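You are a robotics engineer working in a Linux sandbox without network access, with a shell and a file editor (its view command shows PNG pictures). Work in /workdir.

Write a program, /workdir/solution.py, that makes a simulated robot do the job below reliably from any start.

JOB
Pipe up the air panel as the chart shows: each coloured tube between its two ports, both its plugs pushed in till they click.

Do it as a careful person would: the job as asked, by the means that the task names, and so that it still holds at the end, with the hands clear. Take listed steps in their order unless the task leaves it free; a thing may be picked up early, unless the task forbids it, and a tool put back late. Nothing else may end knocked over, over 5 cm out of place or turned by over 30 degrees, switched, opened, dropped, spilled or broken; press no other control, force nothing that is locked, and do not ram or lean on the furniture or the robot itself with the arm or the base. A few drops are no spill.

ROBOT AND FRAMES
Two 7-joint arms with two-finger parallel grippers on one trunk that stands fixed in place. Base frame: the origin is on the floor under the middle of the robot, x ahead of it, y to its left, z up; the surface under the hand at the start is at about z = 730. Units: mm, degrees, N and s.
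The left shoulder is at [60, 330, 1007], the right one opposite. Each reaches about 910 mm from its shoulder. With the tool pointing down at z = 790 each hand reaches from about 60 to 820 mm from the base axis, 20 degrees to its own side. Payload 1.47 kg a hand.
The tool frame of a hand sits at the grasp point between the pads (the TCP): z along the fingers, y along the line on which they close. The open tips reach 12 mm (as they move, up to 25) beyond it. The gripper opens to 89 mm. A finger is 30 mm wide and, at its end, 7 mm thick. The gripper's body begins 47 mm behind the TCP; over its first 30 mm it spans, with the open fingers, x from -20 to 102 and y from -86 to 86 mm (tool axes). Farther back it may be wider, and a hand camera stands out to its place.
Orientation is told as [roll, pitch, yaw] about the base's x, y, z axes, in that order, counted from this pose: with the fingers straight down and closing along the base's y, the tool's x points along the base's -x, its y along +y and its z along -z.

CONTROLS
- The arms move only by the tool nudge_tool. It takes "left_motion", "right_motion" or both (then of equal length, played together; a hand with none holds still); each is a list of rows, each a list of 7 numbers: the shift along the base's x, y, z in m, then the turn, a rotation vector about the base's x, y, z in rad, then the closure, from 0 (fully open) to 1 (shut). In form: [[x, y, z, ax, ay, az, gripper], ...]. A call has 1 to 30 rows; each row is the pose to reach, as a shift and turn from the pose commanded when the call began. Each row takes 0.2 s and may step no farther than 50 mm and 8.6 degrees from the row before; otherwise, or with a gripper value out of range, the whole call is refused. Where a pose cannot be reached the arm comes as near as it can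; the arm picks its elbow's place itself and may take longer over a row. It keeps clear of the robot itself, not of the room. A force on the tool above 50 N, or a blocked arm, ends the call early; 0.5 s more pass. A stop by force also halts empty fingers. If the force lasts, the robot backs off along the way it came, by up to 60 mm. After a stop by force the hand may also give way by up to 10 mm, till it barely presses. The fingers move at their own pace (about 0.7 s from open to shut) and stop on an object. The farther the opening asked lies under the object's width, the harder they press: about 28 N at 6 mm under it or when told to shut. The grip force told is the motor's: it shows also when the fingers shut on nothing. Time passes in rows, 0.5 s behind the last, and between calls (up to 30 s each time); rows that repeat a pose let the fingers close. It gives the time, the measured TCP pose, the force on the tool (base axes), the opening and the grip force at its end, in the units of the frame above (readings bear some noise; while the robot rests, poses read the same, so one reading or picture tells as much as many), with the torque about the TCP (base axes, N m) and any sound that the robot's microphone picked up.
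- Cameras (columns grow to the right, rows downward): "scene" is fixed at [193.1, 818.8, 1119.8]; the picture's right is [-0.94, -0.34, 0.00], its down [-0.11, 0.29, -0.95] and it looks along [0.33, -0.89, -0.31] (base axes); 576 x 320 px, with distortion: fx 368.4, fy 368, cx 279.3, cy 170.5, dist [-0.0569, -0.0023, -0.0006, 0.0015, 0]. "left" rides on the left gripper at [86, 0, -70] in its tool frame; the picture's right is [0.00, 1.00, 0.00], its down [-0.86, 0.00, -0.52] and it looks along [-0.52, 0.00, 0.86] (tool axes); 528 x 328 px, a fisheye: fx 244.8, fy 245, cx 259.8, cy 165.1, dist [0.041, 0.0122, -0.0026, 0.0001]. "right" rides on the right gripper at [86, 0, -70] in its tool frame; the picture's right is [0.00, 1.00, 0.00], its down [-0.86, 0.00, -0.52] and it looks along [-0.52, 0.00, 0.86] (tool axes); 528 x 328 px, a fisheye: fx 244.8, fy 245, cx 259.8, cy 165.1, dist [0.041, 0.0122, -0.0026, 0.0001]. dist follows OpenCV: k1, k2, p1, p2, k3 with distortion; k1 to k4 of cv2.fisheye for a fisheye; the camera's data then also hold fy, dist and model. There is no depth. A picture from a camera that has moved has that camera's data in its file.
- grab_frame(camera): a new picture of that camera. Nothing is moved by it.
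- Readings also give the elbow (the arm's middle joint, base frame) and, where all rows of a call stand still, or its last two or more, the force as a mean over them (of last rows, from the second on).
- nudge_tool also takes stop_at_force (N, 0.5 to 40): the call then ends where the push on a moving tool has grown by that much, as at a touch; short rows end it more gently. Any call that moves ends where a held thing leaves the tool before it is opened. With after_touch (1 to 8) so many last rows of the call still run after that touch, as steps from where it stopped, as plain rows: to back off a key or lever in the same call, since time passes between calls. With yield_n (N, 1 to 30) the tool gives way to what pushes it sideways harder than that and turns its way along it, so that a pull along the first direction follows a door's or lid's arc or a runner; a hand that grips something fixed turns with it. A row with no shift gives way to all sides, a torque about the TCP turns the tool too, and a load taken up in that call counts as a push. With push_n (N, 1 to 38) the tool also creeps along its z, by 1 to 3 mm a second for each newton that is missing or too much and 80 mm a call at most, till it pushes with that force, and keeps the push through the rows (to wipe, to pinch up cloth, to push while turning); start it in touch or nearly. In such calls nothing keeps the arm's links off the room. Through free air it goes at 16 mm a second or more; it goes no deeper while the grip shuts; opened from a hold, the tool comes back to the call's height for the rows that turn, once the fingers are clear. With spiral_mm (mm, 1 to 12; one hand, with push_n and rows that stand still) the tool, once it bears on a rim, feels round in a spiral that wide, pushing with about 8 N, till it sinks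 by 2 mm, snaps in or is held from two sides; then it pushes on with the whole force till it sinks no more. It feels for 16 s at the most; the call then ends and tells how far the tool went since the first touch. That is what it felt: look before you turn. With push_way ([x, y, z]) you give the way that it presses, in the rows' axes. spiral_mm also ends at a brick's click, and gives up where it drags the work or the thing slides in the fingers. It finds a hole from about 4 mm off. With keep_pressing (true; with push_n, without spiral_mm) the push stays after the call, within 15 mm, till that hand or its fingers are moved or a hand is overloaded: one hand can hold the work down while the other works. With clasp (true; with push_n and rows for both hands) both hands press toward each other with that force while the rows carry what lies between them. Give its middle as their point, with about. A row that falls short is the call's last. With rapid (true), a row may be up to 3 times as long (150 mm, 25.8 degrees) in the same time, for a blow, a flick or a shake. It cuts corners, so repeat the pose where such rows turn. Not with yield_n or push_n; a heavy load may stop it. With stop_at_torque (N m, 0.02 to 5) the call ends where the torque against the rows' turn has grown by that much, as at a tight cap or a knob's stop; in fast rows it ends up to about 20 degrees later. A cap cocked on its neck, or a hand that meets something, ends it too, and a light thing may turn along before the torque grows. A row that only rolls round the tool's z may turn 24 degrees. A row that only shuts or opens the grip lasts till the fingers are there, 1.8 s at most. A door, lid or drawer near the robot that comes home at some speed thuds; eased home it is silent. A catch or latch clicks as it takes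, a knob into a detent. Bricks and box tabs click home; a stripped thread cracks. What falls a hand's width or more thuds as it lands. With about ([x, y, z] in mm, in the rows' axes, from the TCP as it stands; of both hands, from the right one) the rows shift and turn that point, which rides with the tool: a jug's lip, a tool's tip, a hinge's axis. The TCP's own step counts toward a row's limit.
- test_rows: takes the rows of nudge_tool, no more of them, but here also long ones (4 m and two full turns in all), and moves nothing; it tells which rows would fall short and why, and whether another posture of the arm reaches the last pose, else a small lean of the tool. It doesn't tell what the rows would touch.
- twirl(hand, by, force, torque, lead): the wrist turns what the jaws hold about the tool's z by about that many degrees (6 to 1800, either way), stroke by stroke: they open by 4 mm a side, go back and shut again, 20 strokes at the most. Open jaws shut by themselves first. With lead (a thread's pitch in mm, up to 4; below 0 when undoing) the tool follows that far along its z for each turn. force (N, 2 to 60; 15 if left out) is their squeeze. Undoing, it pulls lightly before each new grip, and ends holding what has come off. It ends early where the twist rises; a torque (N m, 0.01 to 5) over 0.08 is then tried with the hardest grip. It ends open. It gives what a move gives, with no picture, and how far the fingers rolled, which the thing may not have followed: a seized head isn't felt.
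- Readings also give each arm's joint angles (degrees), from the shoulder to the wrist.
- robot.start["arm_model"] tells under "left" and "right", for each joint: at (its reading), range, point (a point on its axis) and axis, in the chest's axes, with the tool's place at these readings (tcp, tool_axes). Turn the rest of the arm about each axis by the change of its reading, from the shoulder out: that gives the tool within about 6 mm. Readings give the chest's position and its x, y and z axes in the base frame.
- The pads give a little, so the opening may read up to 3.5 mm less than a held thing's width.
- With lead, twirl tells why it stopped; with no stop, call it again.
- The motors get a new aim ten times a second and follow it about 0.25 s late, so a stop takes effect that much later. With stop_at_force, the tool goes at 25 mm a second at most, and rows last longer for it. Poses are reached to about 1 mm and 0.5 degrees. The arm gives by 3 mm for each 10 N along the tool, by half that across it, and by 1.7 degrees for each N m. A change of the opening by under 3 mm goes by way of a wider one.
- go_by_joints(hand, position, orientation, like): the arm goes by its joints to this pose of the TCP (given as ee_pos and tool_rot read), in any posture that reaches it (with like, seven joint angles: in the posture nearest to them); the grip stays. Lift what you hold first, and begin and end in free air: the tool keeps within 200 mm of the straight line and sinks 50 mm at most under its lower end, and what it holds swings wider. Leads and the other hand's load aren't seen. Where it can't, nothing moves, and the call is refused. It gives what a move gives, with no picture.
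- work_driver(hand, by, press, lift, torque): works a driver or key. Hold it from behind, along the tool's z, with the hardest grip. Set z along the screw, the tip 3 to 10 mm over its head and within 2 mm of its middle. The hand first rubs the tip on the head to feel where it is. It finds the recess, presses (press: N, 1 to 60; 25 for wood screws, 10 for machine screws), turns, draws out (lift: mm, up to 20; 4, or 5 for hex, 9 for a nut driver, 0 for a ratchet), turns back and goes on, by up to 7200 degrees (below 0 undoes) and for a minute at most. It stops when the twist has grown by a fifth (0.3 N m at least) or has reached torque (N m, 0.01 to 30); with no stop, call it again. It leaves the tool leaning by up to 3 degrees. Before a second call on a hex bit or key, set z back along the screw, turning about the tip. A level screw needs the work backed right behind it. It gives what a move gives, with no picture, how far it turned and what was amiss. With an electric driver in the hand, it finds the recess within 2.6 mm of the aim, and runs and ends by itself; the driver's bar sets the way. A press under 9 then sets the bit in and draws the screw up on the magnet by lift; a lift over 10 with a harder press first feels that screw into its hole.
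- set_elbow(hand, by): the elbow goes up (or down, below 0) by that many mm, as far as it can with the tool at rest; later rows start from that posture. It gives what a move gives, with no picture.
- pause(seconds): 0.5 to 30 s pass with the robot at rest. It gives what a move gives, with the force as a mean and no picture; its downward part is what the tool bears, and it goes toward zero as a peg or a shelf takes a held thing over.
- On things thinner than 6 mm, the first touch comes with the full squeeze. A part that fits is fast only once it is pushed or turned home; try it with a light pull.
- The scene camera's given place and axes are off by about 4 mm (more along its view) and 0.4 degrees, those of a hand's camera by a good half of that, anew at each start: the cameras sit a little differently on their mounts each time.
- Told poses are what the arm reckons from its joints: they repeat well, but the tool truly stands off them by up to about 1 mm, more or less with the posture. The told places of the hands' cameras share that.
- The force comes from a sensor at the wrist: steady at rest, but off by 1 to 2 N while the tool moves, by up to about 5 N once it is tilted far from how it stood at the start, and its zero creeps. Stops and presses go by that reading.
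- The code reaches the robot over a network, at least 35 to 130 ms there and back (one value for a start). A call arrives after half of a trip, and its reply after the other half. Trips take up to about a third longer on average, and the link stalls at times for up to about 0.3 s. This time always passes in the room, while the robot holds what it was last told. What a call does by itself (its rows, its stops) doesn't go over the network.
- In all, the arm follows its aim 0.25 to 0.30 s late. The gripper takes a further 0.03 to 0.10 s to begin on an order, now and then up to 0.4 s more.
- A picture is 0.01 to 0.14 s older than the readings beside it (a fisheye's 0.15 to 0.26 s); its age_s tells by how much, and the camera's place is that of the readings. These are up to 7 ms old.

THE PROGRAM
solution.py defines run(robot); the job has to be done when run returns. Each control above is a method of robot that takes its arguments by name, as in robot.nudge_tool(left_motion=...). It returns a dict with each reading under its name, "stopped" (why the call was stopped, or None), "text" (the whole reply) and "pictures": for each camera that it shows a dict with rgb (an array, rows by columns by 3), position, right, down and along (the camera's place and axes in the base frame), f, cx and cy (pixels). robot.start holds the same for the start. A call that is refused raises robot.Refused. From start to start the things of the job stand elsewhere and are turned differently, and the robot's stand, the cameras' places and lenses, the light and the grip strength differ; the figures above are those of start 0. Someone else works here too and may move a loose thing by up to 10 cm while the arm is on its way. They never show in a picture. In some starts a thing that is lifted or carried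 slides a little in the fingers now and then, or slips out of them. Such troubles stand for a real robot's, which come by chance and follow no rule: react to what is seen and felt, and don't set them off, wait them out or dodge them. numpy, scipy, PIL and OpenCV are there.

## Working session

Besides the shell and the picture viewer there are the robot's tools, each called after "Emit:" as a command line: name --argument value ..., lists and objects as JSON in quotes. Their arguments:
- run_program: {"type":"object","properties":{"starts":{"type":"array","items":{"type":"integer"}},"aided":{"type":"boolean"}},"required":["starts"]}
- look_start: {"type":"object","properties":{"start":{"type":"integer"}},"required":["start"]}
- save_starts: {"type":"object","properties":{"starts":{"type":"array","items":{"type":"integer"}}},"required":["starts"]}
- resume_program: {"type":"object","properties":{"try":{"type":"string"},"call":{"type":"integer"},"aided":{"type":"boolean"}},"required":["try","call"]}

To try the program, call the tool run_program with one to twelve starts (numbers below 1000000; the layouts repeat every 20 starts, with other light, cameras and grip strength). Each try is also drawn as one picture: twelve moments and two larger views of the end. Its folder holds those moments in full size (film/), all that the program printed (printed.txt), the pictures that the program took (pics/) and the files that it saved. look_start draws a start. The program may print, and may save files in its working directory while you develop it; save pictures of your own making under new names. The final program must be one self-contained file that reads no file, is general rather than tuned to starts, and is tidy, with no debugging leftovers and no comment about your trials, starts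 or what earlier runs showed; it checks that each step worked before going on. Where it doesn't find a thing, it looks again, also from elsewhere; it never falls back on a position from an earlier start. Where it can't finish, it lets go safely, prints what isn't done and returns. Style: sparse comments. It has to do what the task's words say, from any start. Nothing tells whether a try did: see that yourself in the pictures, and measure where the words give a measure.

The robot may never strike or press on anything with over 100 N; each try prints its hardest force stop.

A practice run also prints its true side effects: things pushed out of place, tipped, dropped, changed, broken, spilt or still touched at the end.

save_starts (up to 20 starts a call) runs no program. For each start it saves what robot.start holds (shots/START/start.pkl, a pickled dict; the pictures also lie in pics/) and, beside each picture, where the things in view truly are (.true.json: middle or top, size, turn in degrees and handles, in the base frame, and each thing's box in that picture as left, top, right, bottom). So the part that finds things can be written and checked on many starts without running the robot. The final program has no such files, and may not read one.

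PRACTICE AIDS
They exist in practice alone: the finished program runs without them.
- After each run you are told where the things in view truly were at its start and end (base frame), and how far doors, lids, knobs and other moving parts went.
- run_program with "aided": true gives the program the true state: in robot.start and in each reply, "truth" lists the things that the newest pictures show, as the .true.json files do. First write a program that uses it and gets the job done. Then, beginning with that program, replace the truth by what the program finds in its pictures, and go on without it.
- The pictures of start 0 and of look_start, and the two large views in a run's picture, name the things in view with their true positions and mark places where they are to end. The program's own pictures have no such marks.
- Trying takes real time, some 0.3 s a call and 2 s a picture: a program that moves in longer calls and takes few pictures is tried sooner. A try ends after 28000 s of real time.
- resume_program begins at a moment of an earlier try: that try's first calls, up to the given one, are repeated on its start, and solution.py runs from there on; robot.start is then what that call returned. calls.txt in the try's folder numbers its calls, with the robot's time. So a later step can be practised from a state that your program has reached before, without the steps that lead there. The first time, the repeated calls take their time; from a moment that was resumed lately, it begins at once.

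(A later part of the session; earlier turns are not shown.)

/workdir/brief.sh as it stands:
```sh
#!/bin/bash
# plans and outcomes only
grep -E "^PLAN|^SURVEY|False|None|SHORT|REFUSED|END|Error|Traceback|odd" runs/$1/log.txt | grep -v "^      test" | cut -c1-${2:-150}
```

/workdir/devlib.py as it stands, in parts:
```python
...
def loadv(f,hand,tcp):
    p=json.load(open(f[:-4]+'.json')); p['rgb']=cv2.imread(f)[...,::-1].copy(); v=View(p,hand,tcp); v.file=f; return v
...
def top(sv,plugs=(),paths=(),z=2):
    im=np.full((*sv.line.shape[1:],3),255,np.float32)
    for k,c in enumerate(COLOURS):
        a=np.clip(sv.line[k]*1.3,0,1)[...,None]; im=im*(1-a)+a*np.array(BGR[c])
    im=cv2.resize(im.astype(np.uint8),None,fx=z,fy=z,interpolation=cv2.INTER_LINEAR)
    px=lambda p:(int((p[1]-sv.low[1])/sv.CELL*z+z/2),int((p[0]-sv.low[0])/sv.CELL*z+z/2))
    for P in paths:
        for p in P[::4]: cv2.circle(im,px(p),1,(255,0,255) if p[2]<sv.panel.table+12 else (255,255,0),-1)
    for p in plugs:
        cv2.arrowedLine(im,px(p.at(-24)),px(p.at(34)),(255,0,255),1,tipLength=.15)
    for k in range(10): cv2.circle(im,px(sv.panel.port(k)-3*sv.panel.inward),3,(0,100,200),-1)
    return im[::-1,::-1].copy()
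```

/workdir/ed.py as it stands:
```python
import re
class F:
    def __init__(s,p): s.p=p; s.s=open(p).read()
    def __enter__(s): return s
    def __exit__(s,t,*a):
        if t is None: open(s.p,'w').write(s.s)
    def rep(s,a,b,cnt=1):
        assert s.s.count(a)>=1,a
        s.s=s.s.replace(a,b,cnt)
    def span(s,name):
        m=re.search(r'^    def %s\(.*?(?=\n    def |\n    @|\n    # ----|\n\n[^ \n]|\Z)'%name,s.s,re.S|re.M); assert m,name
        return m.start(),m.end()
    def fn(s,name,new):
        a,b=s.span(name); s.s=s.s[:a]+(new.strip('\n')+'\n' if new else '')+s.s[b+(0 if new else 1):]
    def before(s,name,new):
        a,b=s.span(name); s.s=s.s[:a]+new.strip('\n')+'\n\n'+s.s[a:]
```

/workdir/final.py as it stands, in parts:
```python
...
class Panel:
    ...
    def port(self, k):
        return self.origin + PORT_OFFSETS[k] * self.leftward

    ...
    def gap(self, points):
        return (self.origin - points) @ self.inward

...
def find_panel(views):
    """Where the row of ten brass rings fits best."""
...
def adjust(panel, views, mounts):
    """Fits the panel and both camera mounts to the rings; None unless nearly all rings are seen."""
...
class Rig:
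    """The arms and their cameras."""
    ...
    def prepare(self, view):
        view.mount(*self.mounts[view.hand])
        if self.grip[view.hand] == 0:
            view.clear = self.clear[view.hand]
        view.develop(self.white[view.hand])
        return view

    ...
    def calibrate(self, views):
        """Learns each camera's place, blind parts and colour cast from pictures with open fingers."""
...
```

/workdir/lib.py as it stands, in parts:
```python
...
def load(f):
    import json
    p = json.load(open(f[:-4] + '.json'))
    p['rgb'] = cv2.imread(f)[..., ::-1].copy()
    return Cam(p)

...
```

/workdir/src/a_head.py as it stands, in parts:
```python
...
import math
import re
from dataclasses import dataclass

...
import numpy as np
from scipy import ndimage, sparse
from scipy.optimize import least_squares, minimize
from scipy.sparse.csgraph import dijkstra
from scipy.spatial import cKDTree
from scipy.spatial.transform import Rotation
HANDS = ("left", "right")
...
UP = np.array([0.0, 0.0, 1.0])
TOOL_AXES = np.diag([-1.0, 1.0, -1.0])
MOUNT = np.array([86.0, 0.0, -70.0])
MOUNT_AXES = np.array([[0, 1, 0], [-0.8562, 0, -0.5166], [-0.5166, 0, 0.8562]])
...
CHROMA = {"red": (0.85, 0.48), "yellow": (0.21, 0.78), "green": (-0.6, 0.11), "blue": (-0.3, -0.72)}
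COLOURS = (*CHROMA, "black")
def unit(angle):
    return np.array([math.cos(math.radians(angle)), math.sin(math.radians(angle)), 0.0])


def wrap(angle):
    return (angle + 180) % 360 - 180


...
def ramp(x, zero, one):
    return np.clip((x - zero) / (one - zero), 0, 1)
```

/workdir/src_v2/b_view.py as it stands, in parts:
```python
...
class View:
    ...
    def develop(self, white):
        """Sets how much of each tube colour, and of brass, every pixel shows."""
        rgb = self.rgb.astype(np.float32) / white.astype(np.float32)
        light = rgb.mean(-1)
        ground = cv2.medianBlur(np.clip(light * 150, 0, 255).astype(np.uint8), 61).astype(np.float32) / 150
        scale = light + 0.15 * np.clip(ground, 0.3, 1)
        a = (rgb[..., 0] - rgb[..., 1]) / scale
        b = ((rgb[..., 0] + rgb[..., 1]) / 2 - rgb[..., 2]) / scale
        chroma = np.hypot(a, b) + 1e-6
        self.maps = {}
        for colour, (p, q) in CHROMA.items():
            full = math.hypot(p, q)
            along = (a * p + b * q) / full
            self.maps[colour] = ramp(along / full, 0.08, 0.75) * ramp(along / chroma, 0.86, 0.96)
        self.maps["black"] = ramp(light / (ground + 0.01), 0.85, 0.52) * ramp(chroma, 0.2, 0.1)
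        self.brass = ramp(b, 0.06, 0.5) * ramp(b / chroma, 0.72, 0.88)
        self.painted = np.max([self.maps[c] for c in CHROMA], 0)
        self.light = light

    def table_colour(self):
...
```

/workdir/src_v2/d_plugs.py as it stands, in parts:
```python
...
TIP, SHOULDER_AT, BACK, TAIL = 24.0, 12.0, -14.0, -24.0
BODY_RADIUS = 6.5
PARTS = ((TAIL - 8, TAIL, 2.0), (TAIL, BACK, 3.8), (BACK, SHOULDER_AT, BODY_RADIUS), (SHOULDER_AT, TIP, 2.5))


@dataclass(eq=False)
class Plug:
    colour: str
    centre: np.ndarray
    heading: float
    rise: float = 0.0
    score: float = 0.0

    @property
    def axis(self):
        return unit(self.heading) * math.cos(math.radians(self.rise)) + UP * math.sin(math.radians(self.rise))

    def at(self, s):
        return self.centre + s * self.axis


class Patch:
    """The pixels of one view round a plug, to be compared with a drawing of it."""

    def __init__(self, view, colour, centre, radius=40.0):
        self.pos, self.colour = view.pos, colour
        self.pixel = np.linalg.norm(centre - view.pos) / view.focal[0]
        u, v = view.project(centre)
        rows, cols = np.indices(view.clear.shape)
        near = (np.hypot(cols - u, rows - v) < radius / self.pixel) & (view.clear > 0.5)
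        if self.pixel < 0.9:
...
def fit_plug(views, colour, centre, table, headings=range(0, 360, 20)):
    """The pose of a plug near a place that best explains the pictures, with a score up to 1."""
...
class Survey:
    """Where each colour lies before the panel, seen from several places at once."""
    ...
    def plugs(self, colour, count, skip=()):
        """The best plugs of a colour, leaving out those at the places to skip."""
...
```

View /workdir/v/a.png

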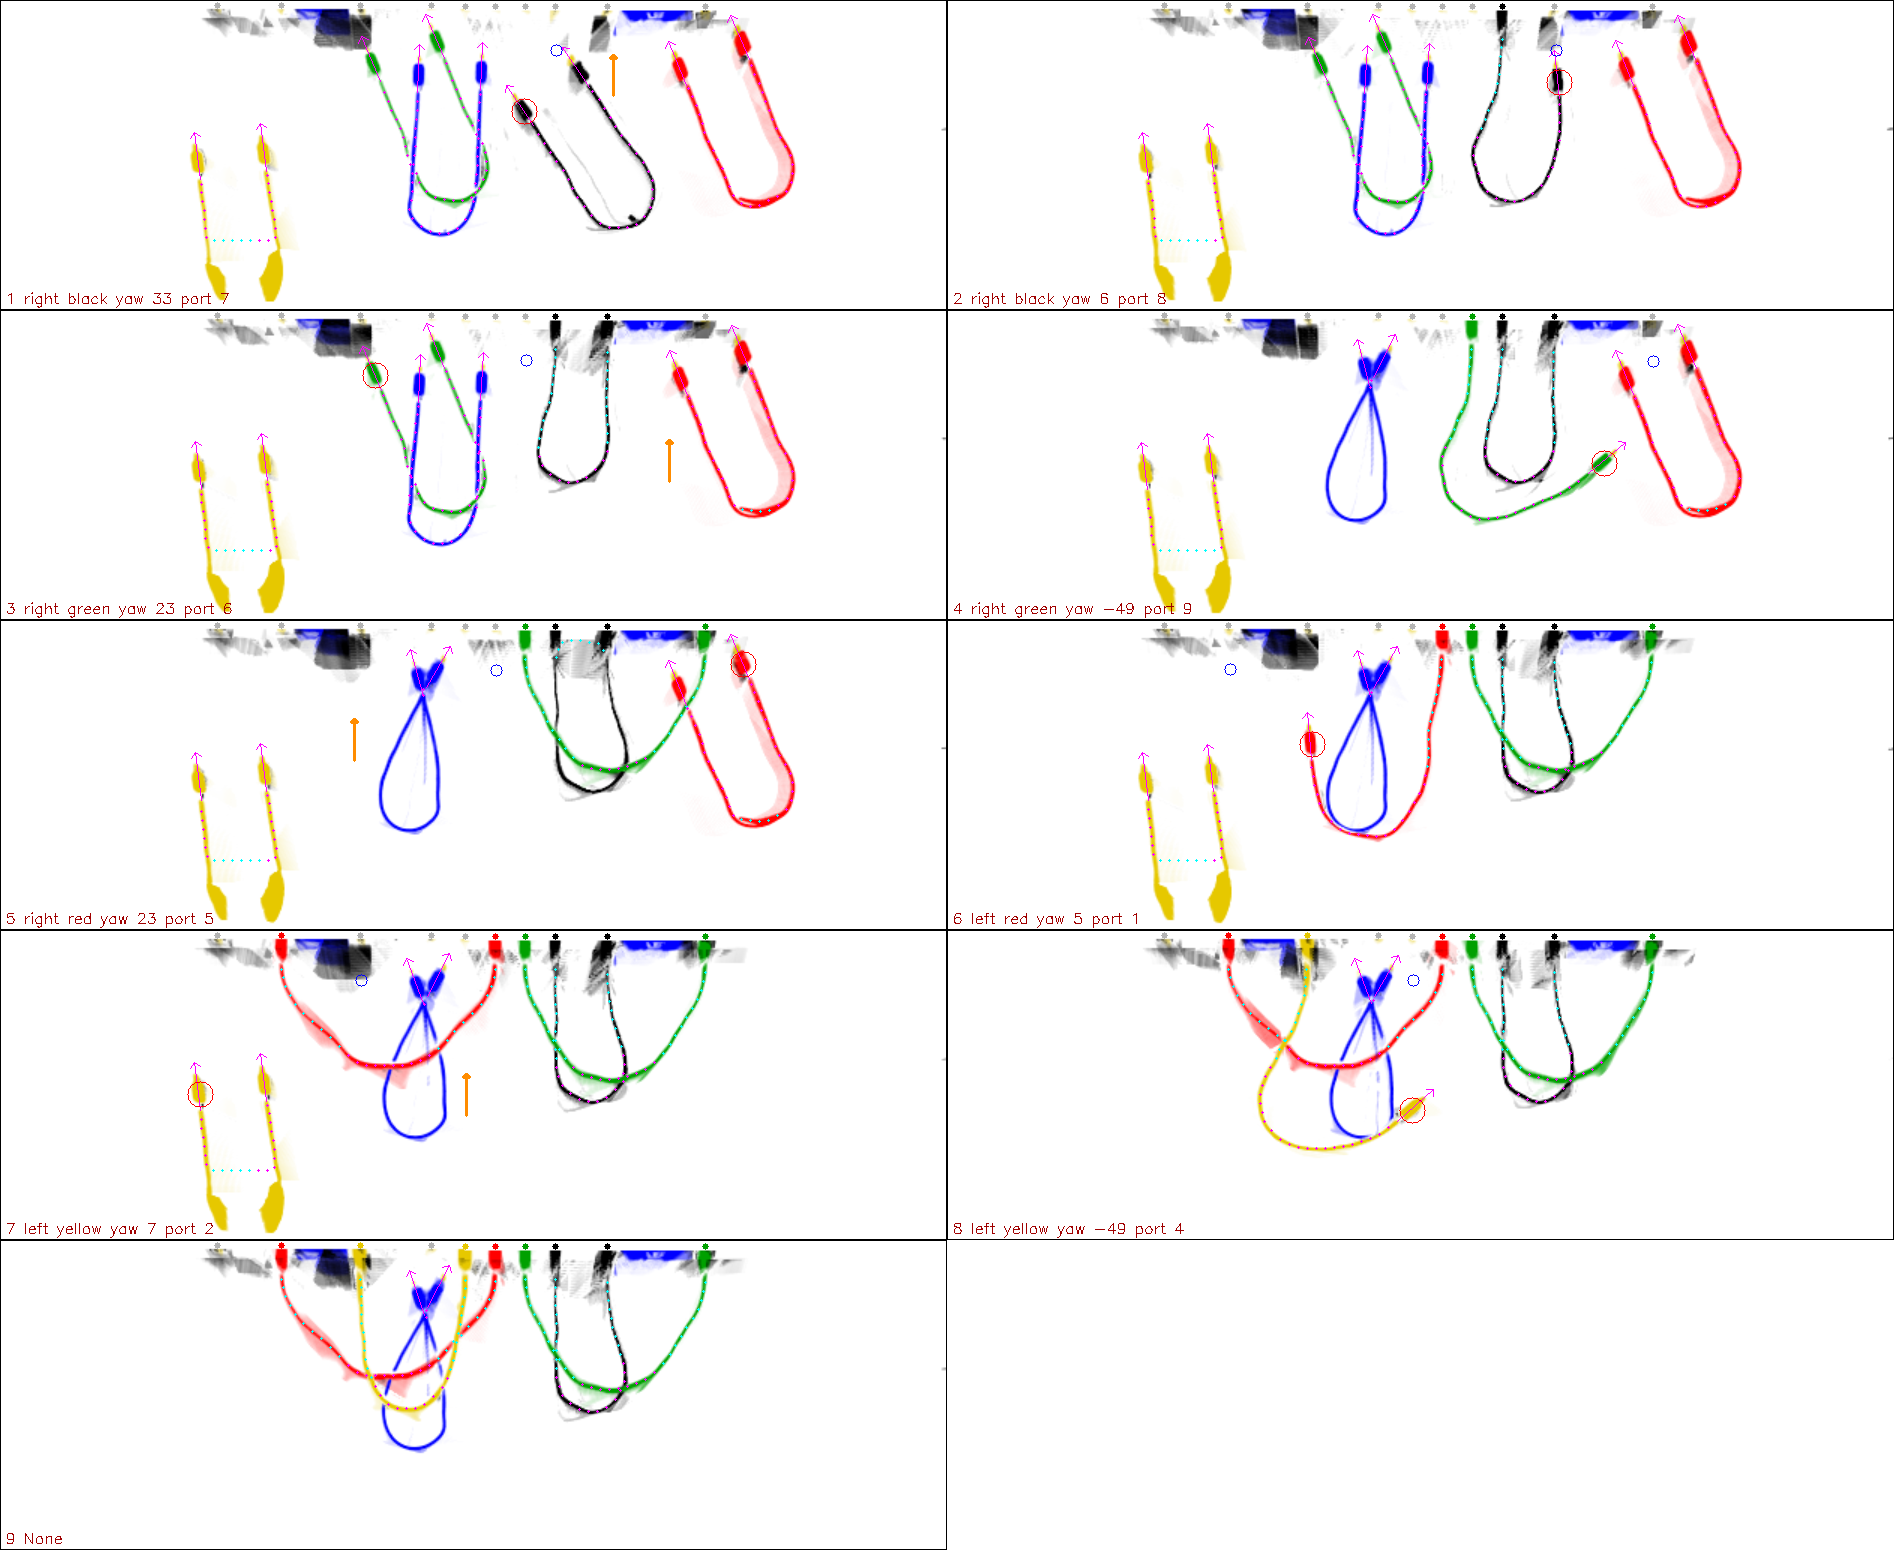

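```bash
cd /workdir; cat > tops.py <<'E'
import sys,glob,cv2,numpy as np
# usage: tops.py run:from-to ...
ims=[]
for a in sys.argv[1:]:
    d,*r=a.split(':'); fs=sorted(glob.glob('runs/'+d+'/top*.png'))
    if r:
        keep=set()
        for part in r[0].split(','):
            lo,*hi=part.split('-'); keep|=set(range(int(lo),int((hi or [lo])[0])+1))
        fs=[f for f in fs if int(f[-6:-4]) in keep]
    for f in fs:
        im=cv2.imread(f); lab=im[-22:,:420].copy(); im=im[:,100:850].copy(); im[-22:,:420]=np.minimum(im[-22:,:420],lab)
        cv2.putText(im,d[9:],(700,300),0,.55,(0,0,0),1)
        ims.append(cv2.copyMakeBorder(cv2.resize(im,None,fx=.66,fy=.66,interpolation=cv2.INTER_AREA),1,1,1,1,0))
while len(ims)%3: ims.append(ims[0]*0+255)
cv2.imwrite('v/a.png',np.vstack([np.hstack(ims[i:i+3]) for i in range(0,len(ims),3)]))
E
sed -i 's/im\[-22:,:420\]=np.minimum(im\[-22:,:420\],lab)/im[-22:,:420]=lab/' tops.py
python tops.py 012_start2 012_start13; for s in 2 13 17; do ./brief.sh 012_start$s 130 | grep -vE "^SURVEY|^PLAN"; done
```

```text
  odd <green [443.9  25.7 735.8] h22 r-0 s0.61> true [446.0, 26.0, 736.0] h22 tilt90
  odd <green [444.1  25.6 735.8] h22 r-0 s0.61> true [446.0, 26.0, 737.0] h22 tilt90
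  odd <green [443.9  25.5 735.8] h22 r-0 s0.61> true [446.0, 26.0, 737.0] h22 tilt90
  odd <green [443.8  25.2 735.8] h22 r-0 s0.60> true [446.0, 26.0, 737.0] h22 tilt90
  odd <green [444.1  25.6 735.8] h22 r-0 s0.61> true [446.0, 26.0, 737.0] h22 tilt90
END real 1385 s
  odd <red [ 367.  -137.1  735.9] h21 r-0 s0.67> true [369.0, -136.0, 737.0] h20 tilt90
END real 953 s
    #42 t=90 r [559.8, -42.9, 843.5] [0.3, -1.8, 0.1] F [0.2, -0.5, 0.5] w 12.9 j [-138, 104, 13]   SHORT
    #44 t=91 r [559.7, -42.9, 841.5] [0.1, -1.8, 0.0] F [-0.2, -0.4, 0.1] w 12.9 j [-138, 104, 13]   SHORT
  carry -> False 
    #47 t=98 r [556.1, -43.6, 840.8] [0.3, -0.6, 0.0] F [-0.2, -0.1, 0.3] w 24.5 j [-139, 96, 13]   SHORT
  transfer -> False 
  odd <blue [540.1 -68.5 735.5] h-8 r-0 s0.67> true [542.0, -68.0, 737.0] h-7 tilt90
  odd <blue [540.2 -68.5 735.5] h-9 r-0 s0.68> true [542.0, -68.0, 737.0] h-7 tilt91
    #148 t=318 l [564.6, -94.4, 902.4] [-0.2, 10.6, -33.5] F [0.4, 0.2, 0.4] w 88.9 j [31, 51, -165]   SHORT
    #228 t=481 l [575.6, 434.8, 900.3] [0.2, 10.9, -29.0] F [0.1, 0.2, 0.3] w 88.9 j [-61, 111, -175]   SHORT
  odd <blue [540.2 -69.1 735.5] h-7 r-0 s0.70> true [542.0, -68.0, 737.0] h-6 tilt90
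END real 1322 s
```

View /workdir/v/a.png

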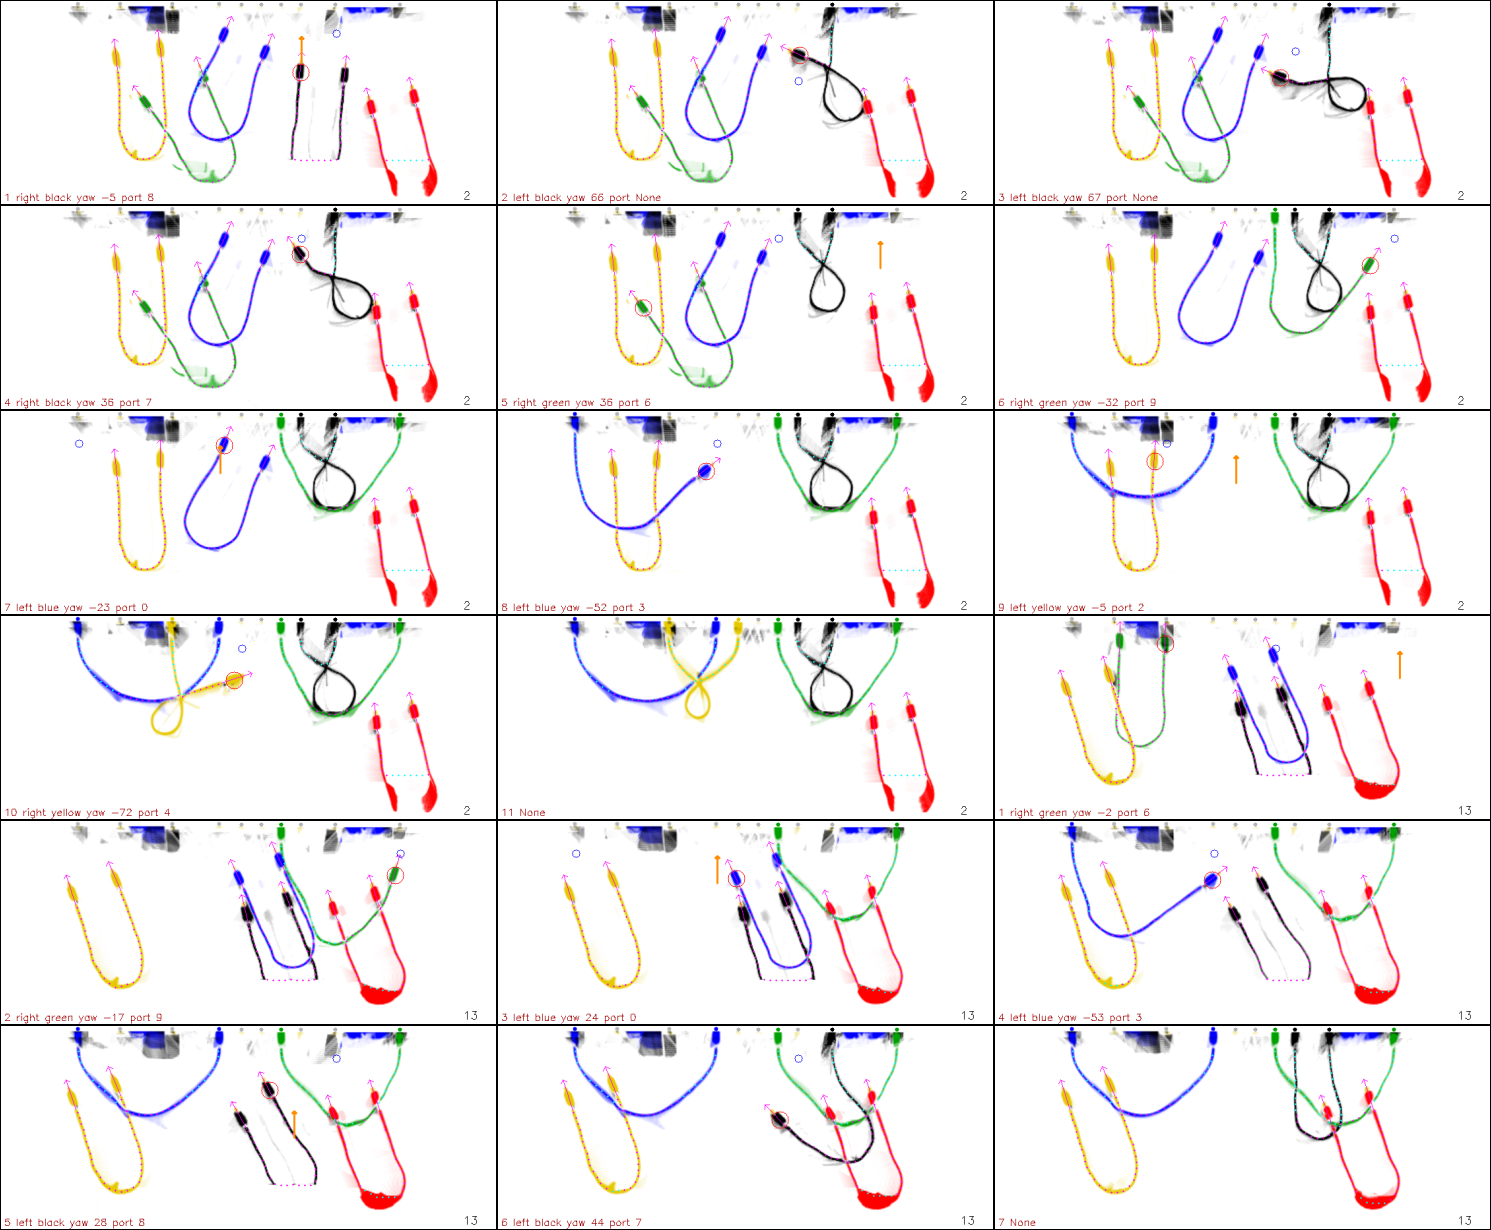

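```bash
cd /workdir; for s in 2 13 17; do echo == $s; grep "test " runs/012_start$s/log.txt | cut -c1-215 | sed -E 's/[0-9]+ mm/N mm/g; s/[0-9.]+ degrees/N deg/g' | sort | uniq -c | sort -rn | head -7; done; python tops.py 012_start17
```

```text
== 2
     23       test right right hand would fall short: row 4, 5 (row 4: the arm would meet the robot's body; short by 13.N mm and N deg; another posture of the arm reaches the last pose)
      9       test right right hand would fall short: row 4, 5 (row 4: the arm would meet the robot's body; short by 19.N mm and N deg; another posture of the arm reaches the last pose)
      7       test right right hand would fall short: row 5, 6, 7, 8, 9, 10, 11, 12, 13 (row 5: the arm would meet the robot's body; short by 13.N mm and N deg; another posture of the arm reaches the last pose)
      7       test right right hand would fall short: row 5, 6 (row 5: the arm would meet the robot's body; short by 12.N mm and N deg; another posture of the arm reaches the last pose)
      4       test right right hand would fall short: row 5, 6, 7, 8, 9, 10, 11, 12, 13, 14 (row 5: the arm would meet the robot's body; short by 12.N mm and N deg; another posture of the arm reaches the last pose)
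      4       test right right hand would fall short: row 5, 6, 7, 8, 9, 10, 11, 12, 13 (row 5: the arm would meet the robot's body; short by 12.N mm and N deg; another posture of the arm reaches the last pose)
      3       test right right hand would fall short: row 5, 6, 7, 8, 9, 10, 11, 12 (row 5: the arm would meet the robot's body; short by 13.N mm and N deg; another posture of the arm reaches the last pose)
== 13
      9       test left_ left hand would fall short: row 5, 6, 7, 8, 9, 10, 11 (row 5: the arm would meet the robot's body; short by 347.N mm and N deg; another posture of the arm reaches the last pose)
      8       test left_ left hand would fall short: row 5, 6, 7, 8, 9, 10, 11, 12 (row 5: the arm would meet the robot's body; short by 347.N mm and N deg; another posture of the arm reaches the last pose)
      3       test left_ left hand would fall short: row 5, 6, 7, 8, 9, 10, 11, 12, 13 (row 5: the arm would meet the robot's body; short by 347.N mm and N deg; another posture of the arm reaches the last pose)
== 17
```

View /workdir/v/a.png

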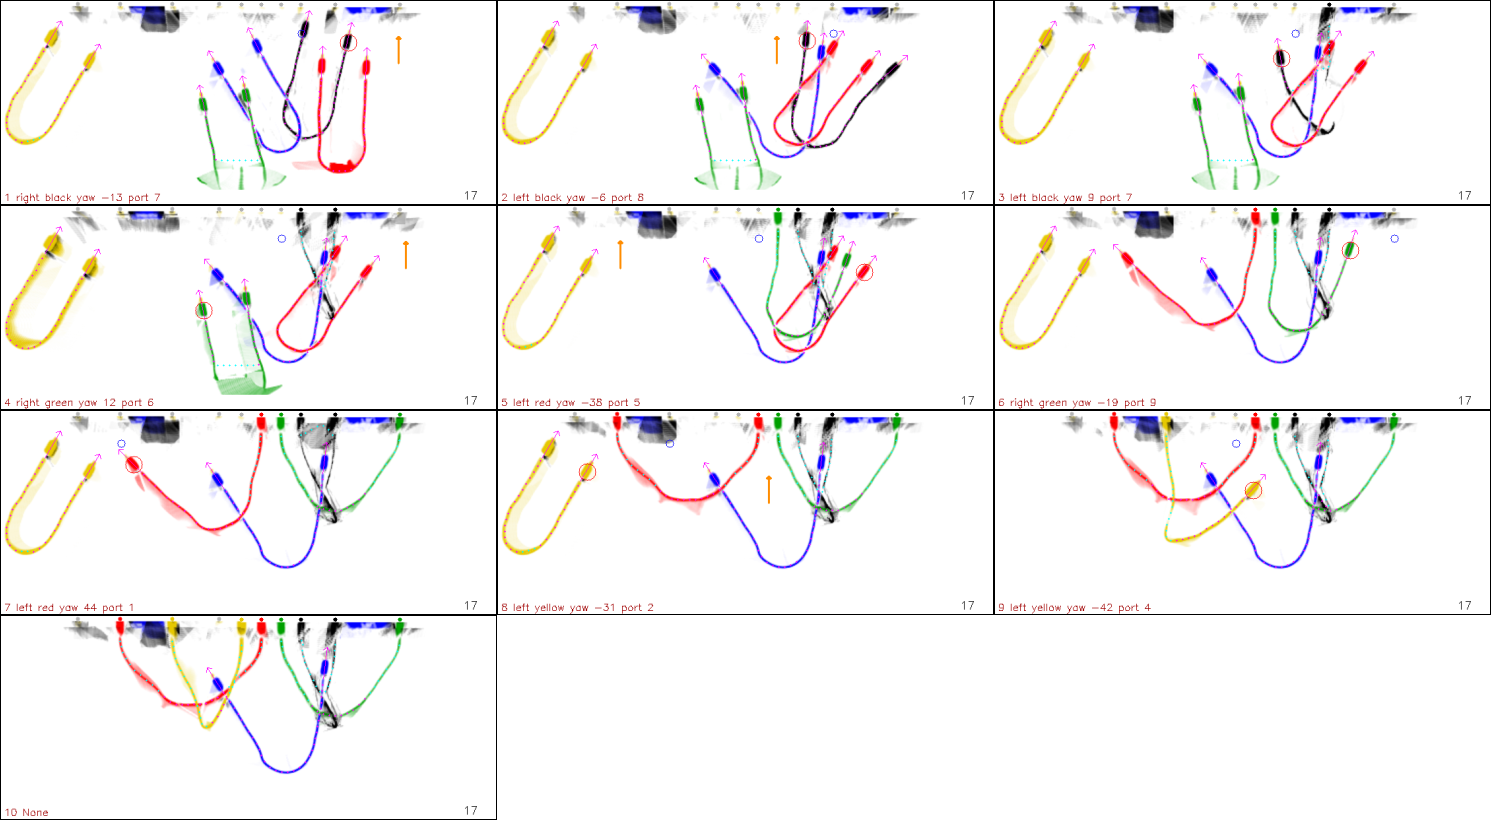

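```bash
cd /workdir; ls runs/012_start17/film runs/012_start17/pics | tr '\n' ' ' | cut -c1-1500; sed -n '/^PLAN/,/transfer/p' runs/012_start17/log.txt | head -32 | cut -c1-170
```

```text
runs/012_start17/film: 00_0s.png 01_42s.png 02_82s.png 03_102s.png 04_154s.png 05_207s.png 06_278s.png 07_368s.png 08_443s.png 09_529s.png 10_538s.png 11_603s.png  runs/012_start17/pics: 000_left.json 000_left.png 000_right.json 000_right.png 000_scene.json 000_scene.png 005_left.json 005_left.png 006_right.json 006_right.png 009_left.json 009_left.png 010_right.json 010_right.png 012_left.json 012_left.png 013_right.json 013_right.png 016_left.json 016_left.png 017_right.json 017_right.png 022_left.json 022_left.png 025_left.json 025_left.png 026_right.json 026_right.png 028_left.json 028_left.png 029_right.json 029_right.png 035_right.json 035_right.png 038_right.json 038_right.png 050_scene.json 050_scene.png 052_scene.json 052_scene.png 054_scene.json 054_scene.png 063_left.json 063_left.png 064_right.json 064_right.png 066_left.json 066_left.png 067_right.json 067_right.png 074_left.json 074_left.png 076_left.json 076_left.png 087_scene.json 087_scene.png 089_scene.json 089_scene.png 091_scene.json 091_scene.png 093_left.json 093_left.png 102_left.json 102_left.png 103_right.json 103_right.png 105_left.json 105_left.png 106_right.json 106_right.png 112_left.json 112_left.png 114_left.json 114_left.png 120_left.json 120_left.png 129_left.json 129_left.png 130_right.json 130_right.png 133_left.json 133_left.png 134_right.json 134_right.png 139_right.json 139_right.png 142_right.json 142_right.png 153_scene.json 153_scene.png 155_scene.json 155_scene.png 157_scene.json 157_
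PLAN right <black [ 561.2 -114.9  735.5] h-13 r-0 s0.87> -12.5 <black [ 543.7 -215.9  735.5] h-0 r0 s0.00> ([580.  -20.9 794. ] y-0 p0) 7
    #28 t=46 r [586.3, -181.6, 845.1] [-0.1, 12.0, -12.5] F [-0.6, 0.3, 0.0] w 88.9 j [-32, 63, -129]   
    #30 t=48 r [554.7, -113.6, 831.0] [0.2, 0.0, -12.3] F [0.0, -0.3, 0.3] w 88.9 j [-31, 64, -114]   
  look_closely -> <black [ 562.1 -114.6  735.5] h-12 r0 s0.93> true [564.0, -114.0, 736.0] h-12 tilt90
    #32 t=49 r [556.9, -113.2, 816.8] [-0.3, 0.0, -12.3] F [-0.1, -0.3, 0.2] w 21.7 j [-29, 63, -113]   
    #33 t=52 r [556.1, -113.1, 756.3] [0.3, -0.3, -12.3] F [0.0, -0.6, 0.7] w 21.7 j [-25, 56, -110]   
    #34 t=54 r [556.1, -113.2, 756.1] [0.3, -0.3, -12.3] F [0.1, -0.5, 0.4] w 12.9 j [-25, 56, -110]   
  pick -> <black [  6.1  -0.  -20.9] h0 r-0 s0.00> 
    #35 t=58 r [556.1, -113.2, 846.5] [-0.3, -0.1, -12.2] F [-0.1, -0.3, 0.2] w 12.9 j [-31, 65, -114]   
    #36 t=61 r [514.0, -113.4, 885.9] [0.2, -45.1, 12.5] F [1.6, -3.2, 2.5] w 12.9 j [-52, 74, -62]   
    #37 t=76 r [513.9, -113.3, 1255.3] [0.3, -45.1, 12.9] F [1.5, -3.2, 2.2] w 12.9 j [-98, 70, -18]   
    #38 t=82 r [587.9, -216.0, 1254.1] [-0.2, -44.9, -0.1] F [1.5, -3.4, 2.0] w 12.9 j [-128, 79, -12]   
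  PEEK over <black [ 543.7 -215.9  735.5] h-0 r0 s0.00> [([585.0, -235.0, 784.0], 178, 6), ([608.0, -215.0, 1246.0], 0, 135)]
    #40 t=86 r [418.9, -214.9, 1050.2] [-0.1, -14.9, -0.1] F [0.6, -1.1, 0.9] w 12.9 j [-85, 65, -26]   
  PEEK drawn <black [ 543.7 -215.9  735.5] h-0 r0 s0.00> [([501.0, -221.0, 739.0], 123, 74), ([432.0, -214.0, 1033.0], 0, 105)]
    #42 t=90 r [559.8, -42.9, 843.5] [0.3, -1.8, 0.1] F [0.2, -0.5, 0.5] w 12.9 j [-138, 104, 13]   SHORT
  PEEK end <black [ 543.7 -215.9  735.5] h-0 r0 s0.00> [([503.0, -219.0, 737.0], 129, 90), ([568.0, -42.0, 824.0], 0, 92)]
    #44 t=91 r [559.7, -42.9, 841.5] [0.1, -1.8, 0.0] F [-0.2, -0.4, 0.1] w 12.9 j [-138, 104, 13]   SHORT
  carry -> False 
    #45 t=96 r [558.3, -43.3, 761.4] [0.0, 0.0, -0.1] F [-0.2, 0.1, 0.5] w 12.9 j [-139, 102, 13]  stopped in row 5 (right hand): the force on the tool changed by as muc 
    #46 t=97 r [557.8, -42.6, 761.6] [0.0, 0.0, -0.1] F [0.0, 0.0, 0.2] w 24.5 j [-139, 102, 13]   
    #47 t=98 r [556.1, -43.6, 840.8] [0.3, -0.6, 0.0] F [-0.2, -0.1, 0.3] w 24.5 j [-139, 96, 13]   SHORT
    #48 t=100 r [514.1, -43.2, 938.6] [0.1, 0.0, -0.1] F [-0.2, -0.3, 0.0] w 88.9 j [-126, 106, 7]   
  transfer -> False 
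PLAN left <black [565.3 -37.3 735.4] h-6 r-0 s0.84> -5.8 <black [544.1  24.1 735.5] h-0 r0 s0.00> ([579.9 -90.9 794. ] y-0 p0) 8
    #58 t=120 l [603.8, 18.8, 845.4] [-0.2, 12.2, -5.6] F [0.0, -0.3, 0.4] w 88.9 j [0, 54, -139]   
    #60 t=121 l [559.2, -36.8, 830.3] [0.3, 0.0, -5.8] F [0.0, -0.5, 0.6] w 88.9 j [-2, 56, -124]   
  look_closely -> <black [565.5 -38.  735.4] h-6 r-0 s0.90> true [568.0, -37.0, 736.0] h174 tilt90
    #62 t=122 l [560.4, -37.6, 817.3] [-0.3, 0.1, -6.0] F [0.3, -0.1, 0.3] w 21.7 j [-2, 56, -124]   
    #63 t=125 l [559.3, -37.4, 755.5] [0.2, 0.2, -6.0] F [-0.2, 0.2, 0.2] w 21.7 j [0, 51, -122]   
    #64 t=127 l [559.5, -37.1, 755.5] [0.2, 0.0, -6.0] F [-0.1, -0.3, 0.3] w 12.9 j [0, 51, -122]   
  pick -> <black [  6.3   0.  -20.1] h0 r0 s0.00> 
```

```bash
cd /workdir; python kin.py runs/012_start17 24 50 right; python - <<'E'
import pickle
R=pickle.load(open('runs/012_start17/rec.pkl','rb'))
print(R[41][1]['text'][:700])
E
for s in 0 2 13; do python kin.py runs/012_start$s 24 400 right left | awk '{print}' | grep -E "^\S+ nu . \[[ 0-9.-]+ (12[0-9][0-9]|10[45][0-9]|79[0-9]|81[0-9])\.\]" | grep -E "\.\] \[ ?-?(4[0-9]|1[45])\." | head -12; done
```

```text
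25 nu r [ 370. -379.  980.] [-10. -15.] [-144.   51.  145.  150.  -33.   68. -145.] psi 39
26 go r [ 370. -381.  980.] [-10. -15.] [-125.   64.  134.  148.  -48.   81. -132.] psi 62
28 nu r [ 586. -182.  845.] [ 12. -12.] [ -33.   50.   63.   93.  -38.   76. -129.] psi 44
30 nu r [ 555. -114.  831.] [  0. -12.] [ -31.   44.   65.  108.  -46.   60. -114.] psi 39
33 nu r [ 556. -113.  756.] [ -0. -12.] [ -26.   50.   56.  108.  -54.   52. -110.] psi 40
35 nu r [ 556. -113.  846.] [ -0. -12.] [ -31.   43.   66.  107.  -45.   62. -115.] psi 39
36 nu r [ 514. -113.  886.] [-45.  12.] [ -53.    8.   75.  138. -116.   13.  -63.] psi 8
37 nu r [ 514. -113. 1255.] [-45.  13.] [ -98.  -37.   70.   65. -124.  -79.  -18.] psi -64
38 nu r [ 588. -216. 1254.] [-45.  -0.] [-128.  -40.   80.   49. -118.  -83.  -13.] psi -71
40 nu r [ 419. -215. 1050.] [-15.  -0.] [ -86.  -43.   66.  109. -135.  -78.  -27.] psi -53
42 nu r [560. -43. 844.] [-2.  0.] [-139.  -79.  105.   29. -108.  -91.   13.] psi -73
45 nu r [558. -43. 761.] [ 0. -0.] [-139.  -87.  102.   28. -102.  -87.   13.] psi -77
47 nu r [556. -44. 841.] [-1.  0.] [-140.  -81.   97.   27. -100.  -94.   14.] psi -81
48 nu r [514. -43. 939.] [ 0. -0.] [-127.  -65.  107.   49. -120.  -95.    7.] psi -64
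49 nu r [404. -20. 969.] [-10.   0.] [ -86.  -50.   93.   92. -131.  -77.    4.] psi -57
time: 90.4
left_ee_pos: [370.4, 380.0, 979.9]
left_tool_rot: [-0.2, -10.1, 14.9]
left_wrist_force: [0.0, -0.3, 0.4]
left_wrist_torque: [0.04, 0.0, 0.0]
left_width: 88.9
left_grip_force: 0.1
left_joint angles: [-127.2, 62.5, 135.0, 148.3, -46.2, 79.3, -133.3]
left_elbow: [-57.0, 546.0, 1175.0]
right_ee_pos: [559.8, -42.9, 843.5]
right_tool_rot: [0.3, -1.8, 0.1]
right_wrist_force: [0.2, -0.5, 0.5]
right_wrist_torque: [0.07, 0.05, 0.01]
right_width: 12.9
right_grip_force: 27.7
right_joint angles: [-138.7, -78.8, 104.6, 29.0, -108.3, -91.1, 13.2]
right_elbow: [311.0, -177.0, 1051.0]
right hand out of reach, approached as far as the arm can: row 18 (row 18: the arm is stretched; short by 5.0 mm a
35 nu r [ 494.  -82. 1255.] [-45.  14.] [  30.  -23.    4.  112.  -16.   49. -155.] psi -3
36 nu r [ 589. -197. 1256.] [-45.   0.] [  22.  -14.   -3.  104.  -19.   48. -154.] psi 1
38 nu r [ 418. -196. 1051.] [-15.  -0.] [  25.  -30.   -1.  135.   -8.   61. -152.] psi 1
66 nu r [ 581. -192.  795.] [ 0. -0.] [ -40.   51.   65.  108.  -54.   60. -131.] psi 45
91 nu r [ 515.  119. 1256.] [-45.  22.] [  -9.   17.   74.   79.  -47.   62. -134.] psi 22
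92 nu r [ 488. -272. 1256.] [-45.  -0.] [ -92.   56.  146.  116.  -66.   84. -129.] psi 70
94 nu r [ 319. -271. 1051.] [-15.   0.] [-100.   74.  150.  146.  -43.   97. -120.] psi 75
146 nu r [ 514. -372. 1256.] [-45.  -3.] [-101.   59.  142.  114.  -65.   80. -140.] psi 78
147 nu r [ 530.  148. 1255.] [-45.  -0.] [ -96.  -33.  129.   51.   -6.   73. -134.] psi -32
149 nu r [ 360.  149. 1050.] [-15.   0.] [ -76.  -15.  133.   93.   -2.   69. -121.] psi -13
178 nu l [601. 244. 796.] [ 0. -0.] [ -49.   64.   76.  104.  -67.   72. -132.] psi 61
180 nu l [618. 245. 795.] [ 0. -0.] [ -46.   65.   75.  100.  -66.   72. -134.] psi 61
35 nu r [ 447. -168. 1256.] [-45.  11.] [-107.   44.  156.  120.  -47.   67. -137.] psi 38
36 nu r [ 539. -172. 1255.] [-45.   0.] [-107.   27.  146.  108.  -46.   62. -133.] psi 26
38 nu r [ 369. -170. 1050.] [-15.   0.] [-107.   43.  151.  138.  -32.   74. -124.] psi 32
40 nu r [ 530. -241.  817.] [ 0. -0.] [ -45.   27.   58.  124.  -32.   46. -146.] psi 23
42 nu r [ 530. -240.  795.] [ 0. -0.] [ -42.   29.   54.  124.  -36.   43. -144.] psi 24
131 nu r [ 386.  140. 1255.] [-45.  27.] [  15.   -8.   43.   95.  -21.   54. -141.] psi -8
132 nu r [ 540. -336. 1256.] [-45.   0.] [  19.  -29.  -14.  116.  -13.   47. -172.] psi 12
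134 nu r [ 369. -336. 1050.] [-15.   0.] [  26.  -50.  -19.  145.  -19.   69. -164.] psi 27
207 nu l [ 464.  -14. 1255.] [-45. -20.] [ -62.   30.  131.  102.  -57.   69. -126.] psi 36
208 nu l [ 540.   -6. 1255.] [-45.  -0.] [ -54.    3.  102.   87.  -38.   64. -125.] psi 5
210 nu l [ 369.   -5. 1050.] [-15.   0.] [ -58.   26.  122.  117.  -37.   74. -104.] psi 28
237 nu l [531.  -6. 794.] [-0.  0.] [ -15.   58.   66.   98.  -59.   66. -110.] psi 51
35 nu r [ 413.  193. 1255.] [-45.  28.] [ -51.  -24.   94.   81.    8.   54. -157.] psi -33
36 nu r [ 488. -281. 1255.] [-45.   0.] [  11.  -37.   -1.  122.  -10.   50. -167.] psi 1
38 nu r [ 318. -280. 1051.] [-15.  -0.] [  21.  -58.   -4.  150.   -9.   74. -160.] psi 8
91 nu l [ 414.   54. 1256.] [-45. -19.] [  27.  -32.   12.  118.  -10.   52. -155.] psi -13
92 nu l [ 488.   94. 1255.] [-45.  -0.] [  16.  -22.   17.  109.  -21.   56. -140.] psi -11
94 nu l [ 319.   95. 1050.] [-15.  -0.] [  28.  -36.   16.  138.   -1.   66. -138.] psi -14
147 nu l [ 411.   -7. 1256.] [-45. -22.] [  36.  -24.   12.  112.  -18.   52. -148.] psi -8
148 nu l [ 389.  -56. 1255.] [-45.  -0.] [  30.  -11.   31.   95.  -34.   73. -115.] psi -9
150 nu l [ 218.  -55. 1051.] [-15.   0.] [  38.  -19.   32.  122.   -4.   70. -109.] psi -13
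```

```bash
cd /workdir; python - <<'E'
from ed import F
with F('src/d_plugs.py') as f:
    f.fn('trace','''
    def follow(self, plug, length):
        """The smooth line of a given length from a plug's tail that keeps best to its colour."""
        k = COLOURS.index(plug.colour)
        ridge = self.line[k] - 0.7 * ndimage.median_filter(self.line[k], 9)
        worth = np.maximum(ramp(ridge, 0.05, 0.6), 0.25 * self.beyond)
        bends = np.radians([0, 2, -2, 5, -5, 9, -9, 14, -14, 21, -21, 30, -30])
        paths = np.array([[complex(*plug.at(TAIL)[:2])]])
        heading, score = np.radians([plug.heading + 180]), np.zeros(1)
        for _ in range(round(length / (2 * STEP))):
            heading = (heading[:, None] + bends).ravel()
            parent = np.arange(len(heading)) // len(bends)
            ahead = paths[parent, -1:] + np.outer(np.exp(1j * heading), [STEP, 2 * STEP])
            gain = ndimage.map_coordinates(worth, self.cells(ahead), order=1).mean(1)
            score = (score[:, None] - 2.5 * bends ** 2).ravel() + gain
            order = np.argsort(-score)
            kinds = np.round(ahead[order, 1] / 1.5) + 1e4 * np.round(heading[order] / 0.1)
            keep = order[np.sort(np.unique(kinds, return_index=True)[1])[:300]]
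            paths, heading, score = np.hstack([paths[parent[keep]], ahead[keep]]), heading[keep], score[keep]
        height = ndimage.map_coordinates(self.line_z[k], self.cells(paths[0]), order=0, mode="nearest")
        return np.stack([paths[0].real, paths[0].imag, self.panel.table + ndimage.median_filter(height, 15)], -1)

    def cells(self, places):
        return (places.real - self.low[0]) / self.CELL, (places.imag - self.low[1]) / self.CELL

    def tube(self, ends):
        """The tube from the plugs that were found; a missing second one is guessed."""
        if len(ends) == 2:
            first, second = (self.follow(plug, TUBE_LENGTH / 2) for plug in ends)
            return Tube(ends, np.concatenate([first, second[-2::-1]]))
        run = self.follow(ends[0], TUBE_LENGTH)
        heading = bearing(run[-1] - run[-5])
        return Tube([*ends, Plug(ends[0].colour, run[-1] - TAIL * unit(heading), heading)], run)
''')
    f.fn('cell','')
    f.rep('''class Patch:''','''@dataclass
class Tube:
    ends: list
    run: np.ndarray

    def run_from(self, plug):
        return self.run if plug is self.ends[0] else self.run[::-1]

    def side(self, plug):
        """1 if the tube's bend makes this its left plug, -1 if its right one."""
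        bend = self.run_from(plug)[30:-30]
        return 1 if np.cross(bend[:-1] - bend[0], bend[1:] - bend[0])[:, 2].sum() > 0 else -1

    def points(self, plug=None, lead=0.0):
        """Points along the tube and round its plugs, but for the bit that is held so far behind a plug."""
        run = self.run
        if plug is not None:
            run = self.run_from(plug)
            run = run[np.abs(STEP * np.arange(len(run)) - lead) > (24 if lead else 12)]
        flanks = [end.at(s) + side * unit(end.heading + 90) for end in self.ends if lead or end is not plug
                  for s in np.arange(TAIL, TIP + 1, 4) for side in (-4.5, 4.5)]
        return np.concatenate([run, flanks])


class Patch:''')
    f.rep('''BODY_RADIUS = 6.5
''','''BODY_RADIUS = 6.5
TUBE_LENGTH = 420.0
STEP = 3.0  # between the points of a tube's run
''')
with F('src/a_head.py') as f:
    f.rep('''def wrap(angle):''','''def bearing(way):
    return math.degrees(math.atan2(way[1], way[0]))


def wrap(angle):''')
    f.rep('from scipy import ndimage, sparse','from scipy import ndimage')
    f.rep('from scipy.optimize import least_squares, minimize\nfrom scipy.sparse.csgraph import dijkstra\n','from scipy.optimize import least_squares\n')
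    f.rep('import re\n','')
    f.rep('TOOL_AXES = np.diag([-1.0, 1.0, -1.0])\n','')
with F('src/b_view.py') as f:
    f.rep('''        self.painted = np.max([self.maps[c] for c in CHROMA], 0)
        self.light = light
''','')
E
cat >> devlib.py <<'E'
import re,os
WIRING={'blue':(0,3),'red':(1,5),'yellow':(2,4),'green':(6,9),'black':(7,8)}
def replay(d):
    """rig, panel, {survey no: (views, seated)} of a recorded run"""
    d='/workdir/runs/'+d
    R=pickle.load(open(d+'/rec.pkl','rb')); fs=sorted(f for f in glob.glob(d+'/pics/*.png') if 'scene' not in f)
    V={}; last=None; it=iter(fs[2:])
    for i,(n,s) in enumerate(R):
        if s=='refused': continue
        if n=='grab_frame':
            h=list(s['pictures'])[0]
            if h=='scene': continue
            f=next(it); assert h in f
            V[i+1]=(f,h,last[h+'_ee_pos'])
        elif 'left_ee_pos' in s: last=s
    vs=[loadv(*V[k]) for k in sorted(V)[:8]]
    v0=[loadv(f,h,[0,0,0]) for f,h in zip(fs[:2],HANDS)]
    for v in v0: v.tcp=v.pos-MOUNT@v.tool
    vs=v0+vs
    rig=Rig(Dummy); rig.calibrate(vs); p=find_panel(vs[:6]); p,rig.mounts=adjust(p,vs,rig.mounts)
    S={}
    for m in re.finditer(r'SURVEY (\d+) call (\d+) views (\d+) seated (\[.*?\])',open(d+'/log.txt').read()):
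        ks=[k for k in sorted(V) if k<=int(m[2])][-int(m[3]):]
        S[int(m[1])]=([V[k] for k in ks],eval(m[4]))
    return rig,p,S
def survey_of(rig,p,entry):
    vs=[rig.prepare(loadv(*a)) for a in entry[0]]; c=p.origin[:2]
    return Survey(vs,p,c+[-400,-640],c+[10,620])
def seat(p,c,k): return Plug(c,p.port(k)-12*p.inward,p.yaw)
E
cat > t12.py <<'E'
from devlib import *
ims=[]
for d,ns in (('012_start0',(1,4,9)),('012_start2',(1,2,10,11)),('012_start13',(1,7)),('012_start17',(1,3,5,9,10)),('009_start0',(6,))):
    rig,p,S=replay(d)
    for n in ns:
        sv=survey_of(rig,p,S[n]); tubes=[]; t=time.time(); out=[]
        for c,ports in WIRING.items():
            ends=[seat(p,c,k) for k in ports if k in S[n][1]]
            for e in ends:
                q=fit_plug(sv.views,c,e.centre,p.table,[p.yaw]); out.append('%s%.0f/%.2f'%(c[:3],p.gap(q.centre)-12,q.score))
            ends+=sv.plugs(c,2-len(ends),[e.centre for e in ends])
            tubes.append(sv.tube(ends))
        print(d,n,'%.1fs'%(time.time()-t),*out)
        im=top(sv,[e for t in tubes for e in t.ends if t.side(e)>0],[t.run[::1] for t in tubes],1.25)[:,80:720].copy()
        for t in tubes:
            P=((t.run[:,:2]-sv.low)/2*1.25+.6); P=np.stack([im.shape[1]+67-P[:,1],im.shape[0]-1-P[:,0]],-1)
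        cv2.putText(im,d+' %d'%n,(4,im.shape[0]-6),0,.5,(0,0,160),1)
        ims.append(cv2.copyMakeBorder(im,1,1,1,1,0))
while len(ims)%3: ims.append(ims[0]*0+255)
cv2.imwrite('v/a.png',np.vstack([np.hstack(ims[i:i+3]) for i in range(0,len(ims),3)]))
E
sed -i 's/for p in P\[::4\]: cv2.circle(im,px(p),1,(255,0,255) if p\[2\]<sv.panel.table+12 else (255,255,0),-1)/for p in P[::3]: cv2.circle(im,px(p),1,(255,0,255) if p[2]<sv.panel.table+12 else (255,200,0),-1)/; s/a=np.clip(sv.line\[k\]\*1.3,0,1)/a=.7*ramp(sv.line[k],.15,.7)/' devlib.py
python t12.py
```

```text
012_start0 1 3.1s
012_start0 4 2.6s gre-1/0.45 bla-2/0.42 bla-1/0.42
012_start0 9 2.2s red0/0.46 red-0/0.46 yel-1/0.60 yel1/0.67 gre0/0.44 gre-1/0.45 bla-1/0.42 bla-1/0.42
012_start2 1 3.8s
012_start2 2 3.6s bla-1/0.42
012_start2 10 2.2s blu-0/0.44 blu-0/0.45 yel-1/0.63 gre-1/0.44 gre-1/0.43 bla-1/0.41 bla-0/0.43
012_start2 11 2.2s blu-1/0.44 blu-0/0.45 yel-1/0.61 yel-0/0.51 gre-0/0.44 gre-1/0.44 bla-1/0.41 bla-1/0.42
012_start13 1 3.1s
012_start13 7 3.2s blu-1/0.46 blu-0/0.44 gre-0/0.45 gre-1/0.44 bla-0/0.45 bla-0/0.42
012_start17 1 2.9s
012_start17 3 3.7s bla-0/0.40
012_start17 5 3.5s gre-0/0.45 bla-0/0.40 bla-1/0.39
012_start17 9 2.3s red-1/0.45 red-1/0.46 yel0/0.65 gre-0/0.45 gre-1/0.43 bla-0/0.38 bla-1/0.38
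012_start17 10 2.9s red-2/0.45 red-0/0.46 yel1/0.64 yel-0/0.63 gre0/0.44 gre0/0.43 bla-0/0.39 bla-0/0.40
009_start0 6 2.7s gre-2/0.45 gre-1/0.46 bla-2/0.41 bla-1/0.42
```

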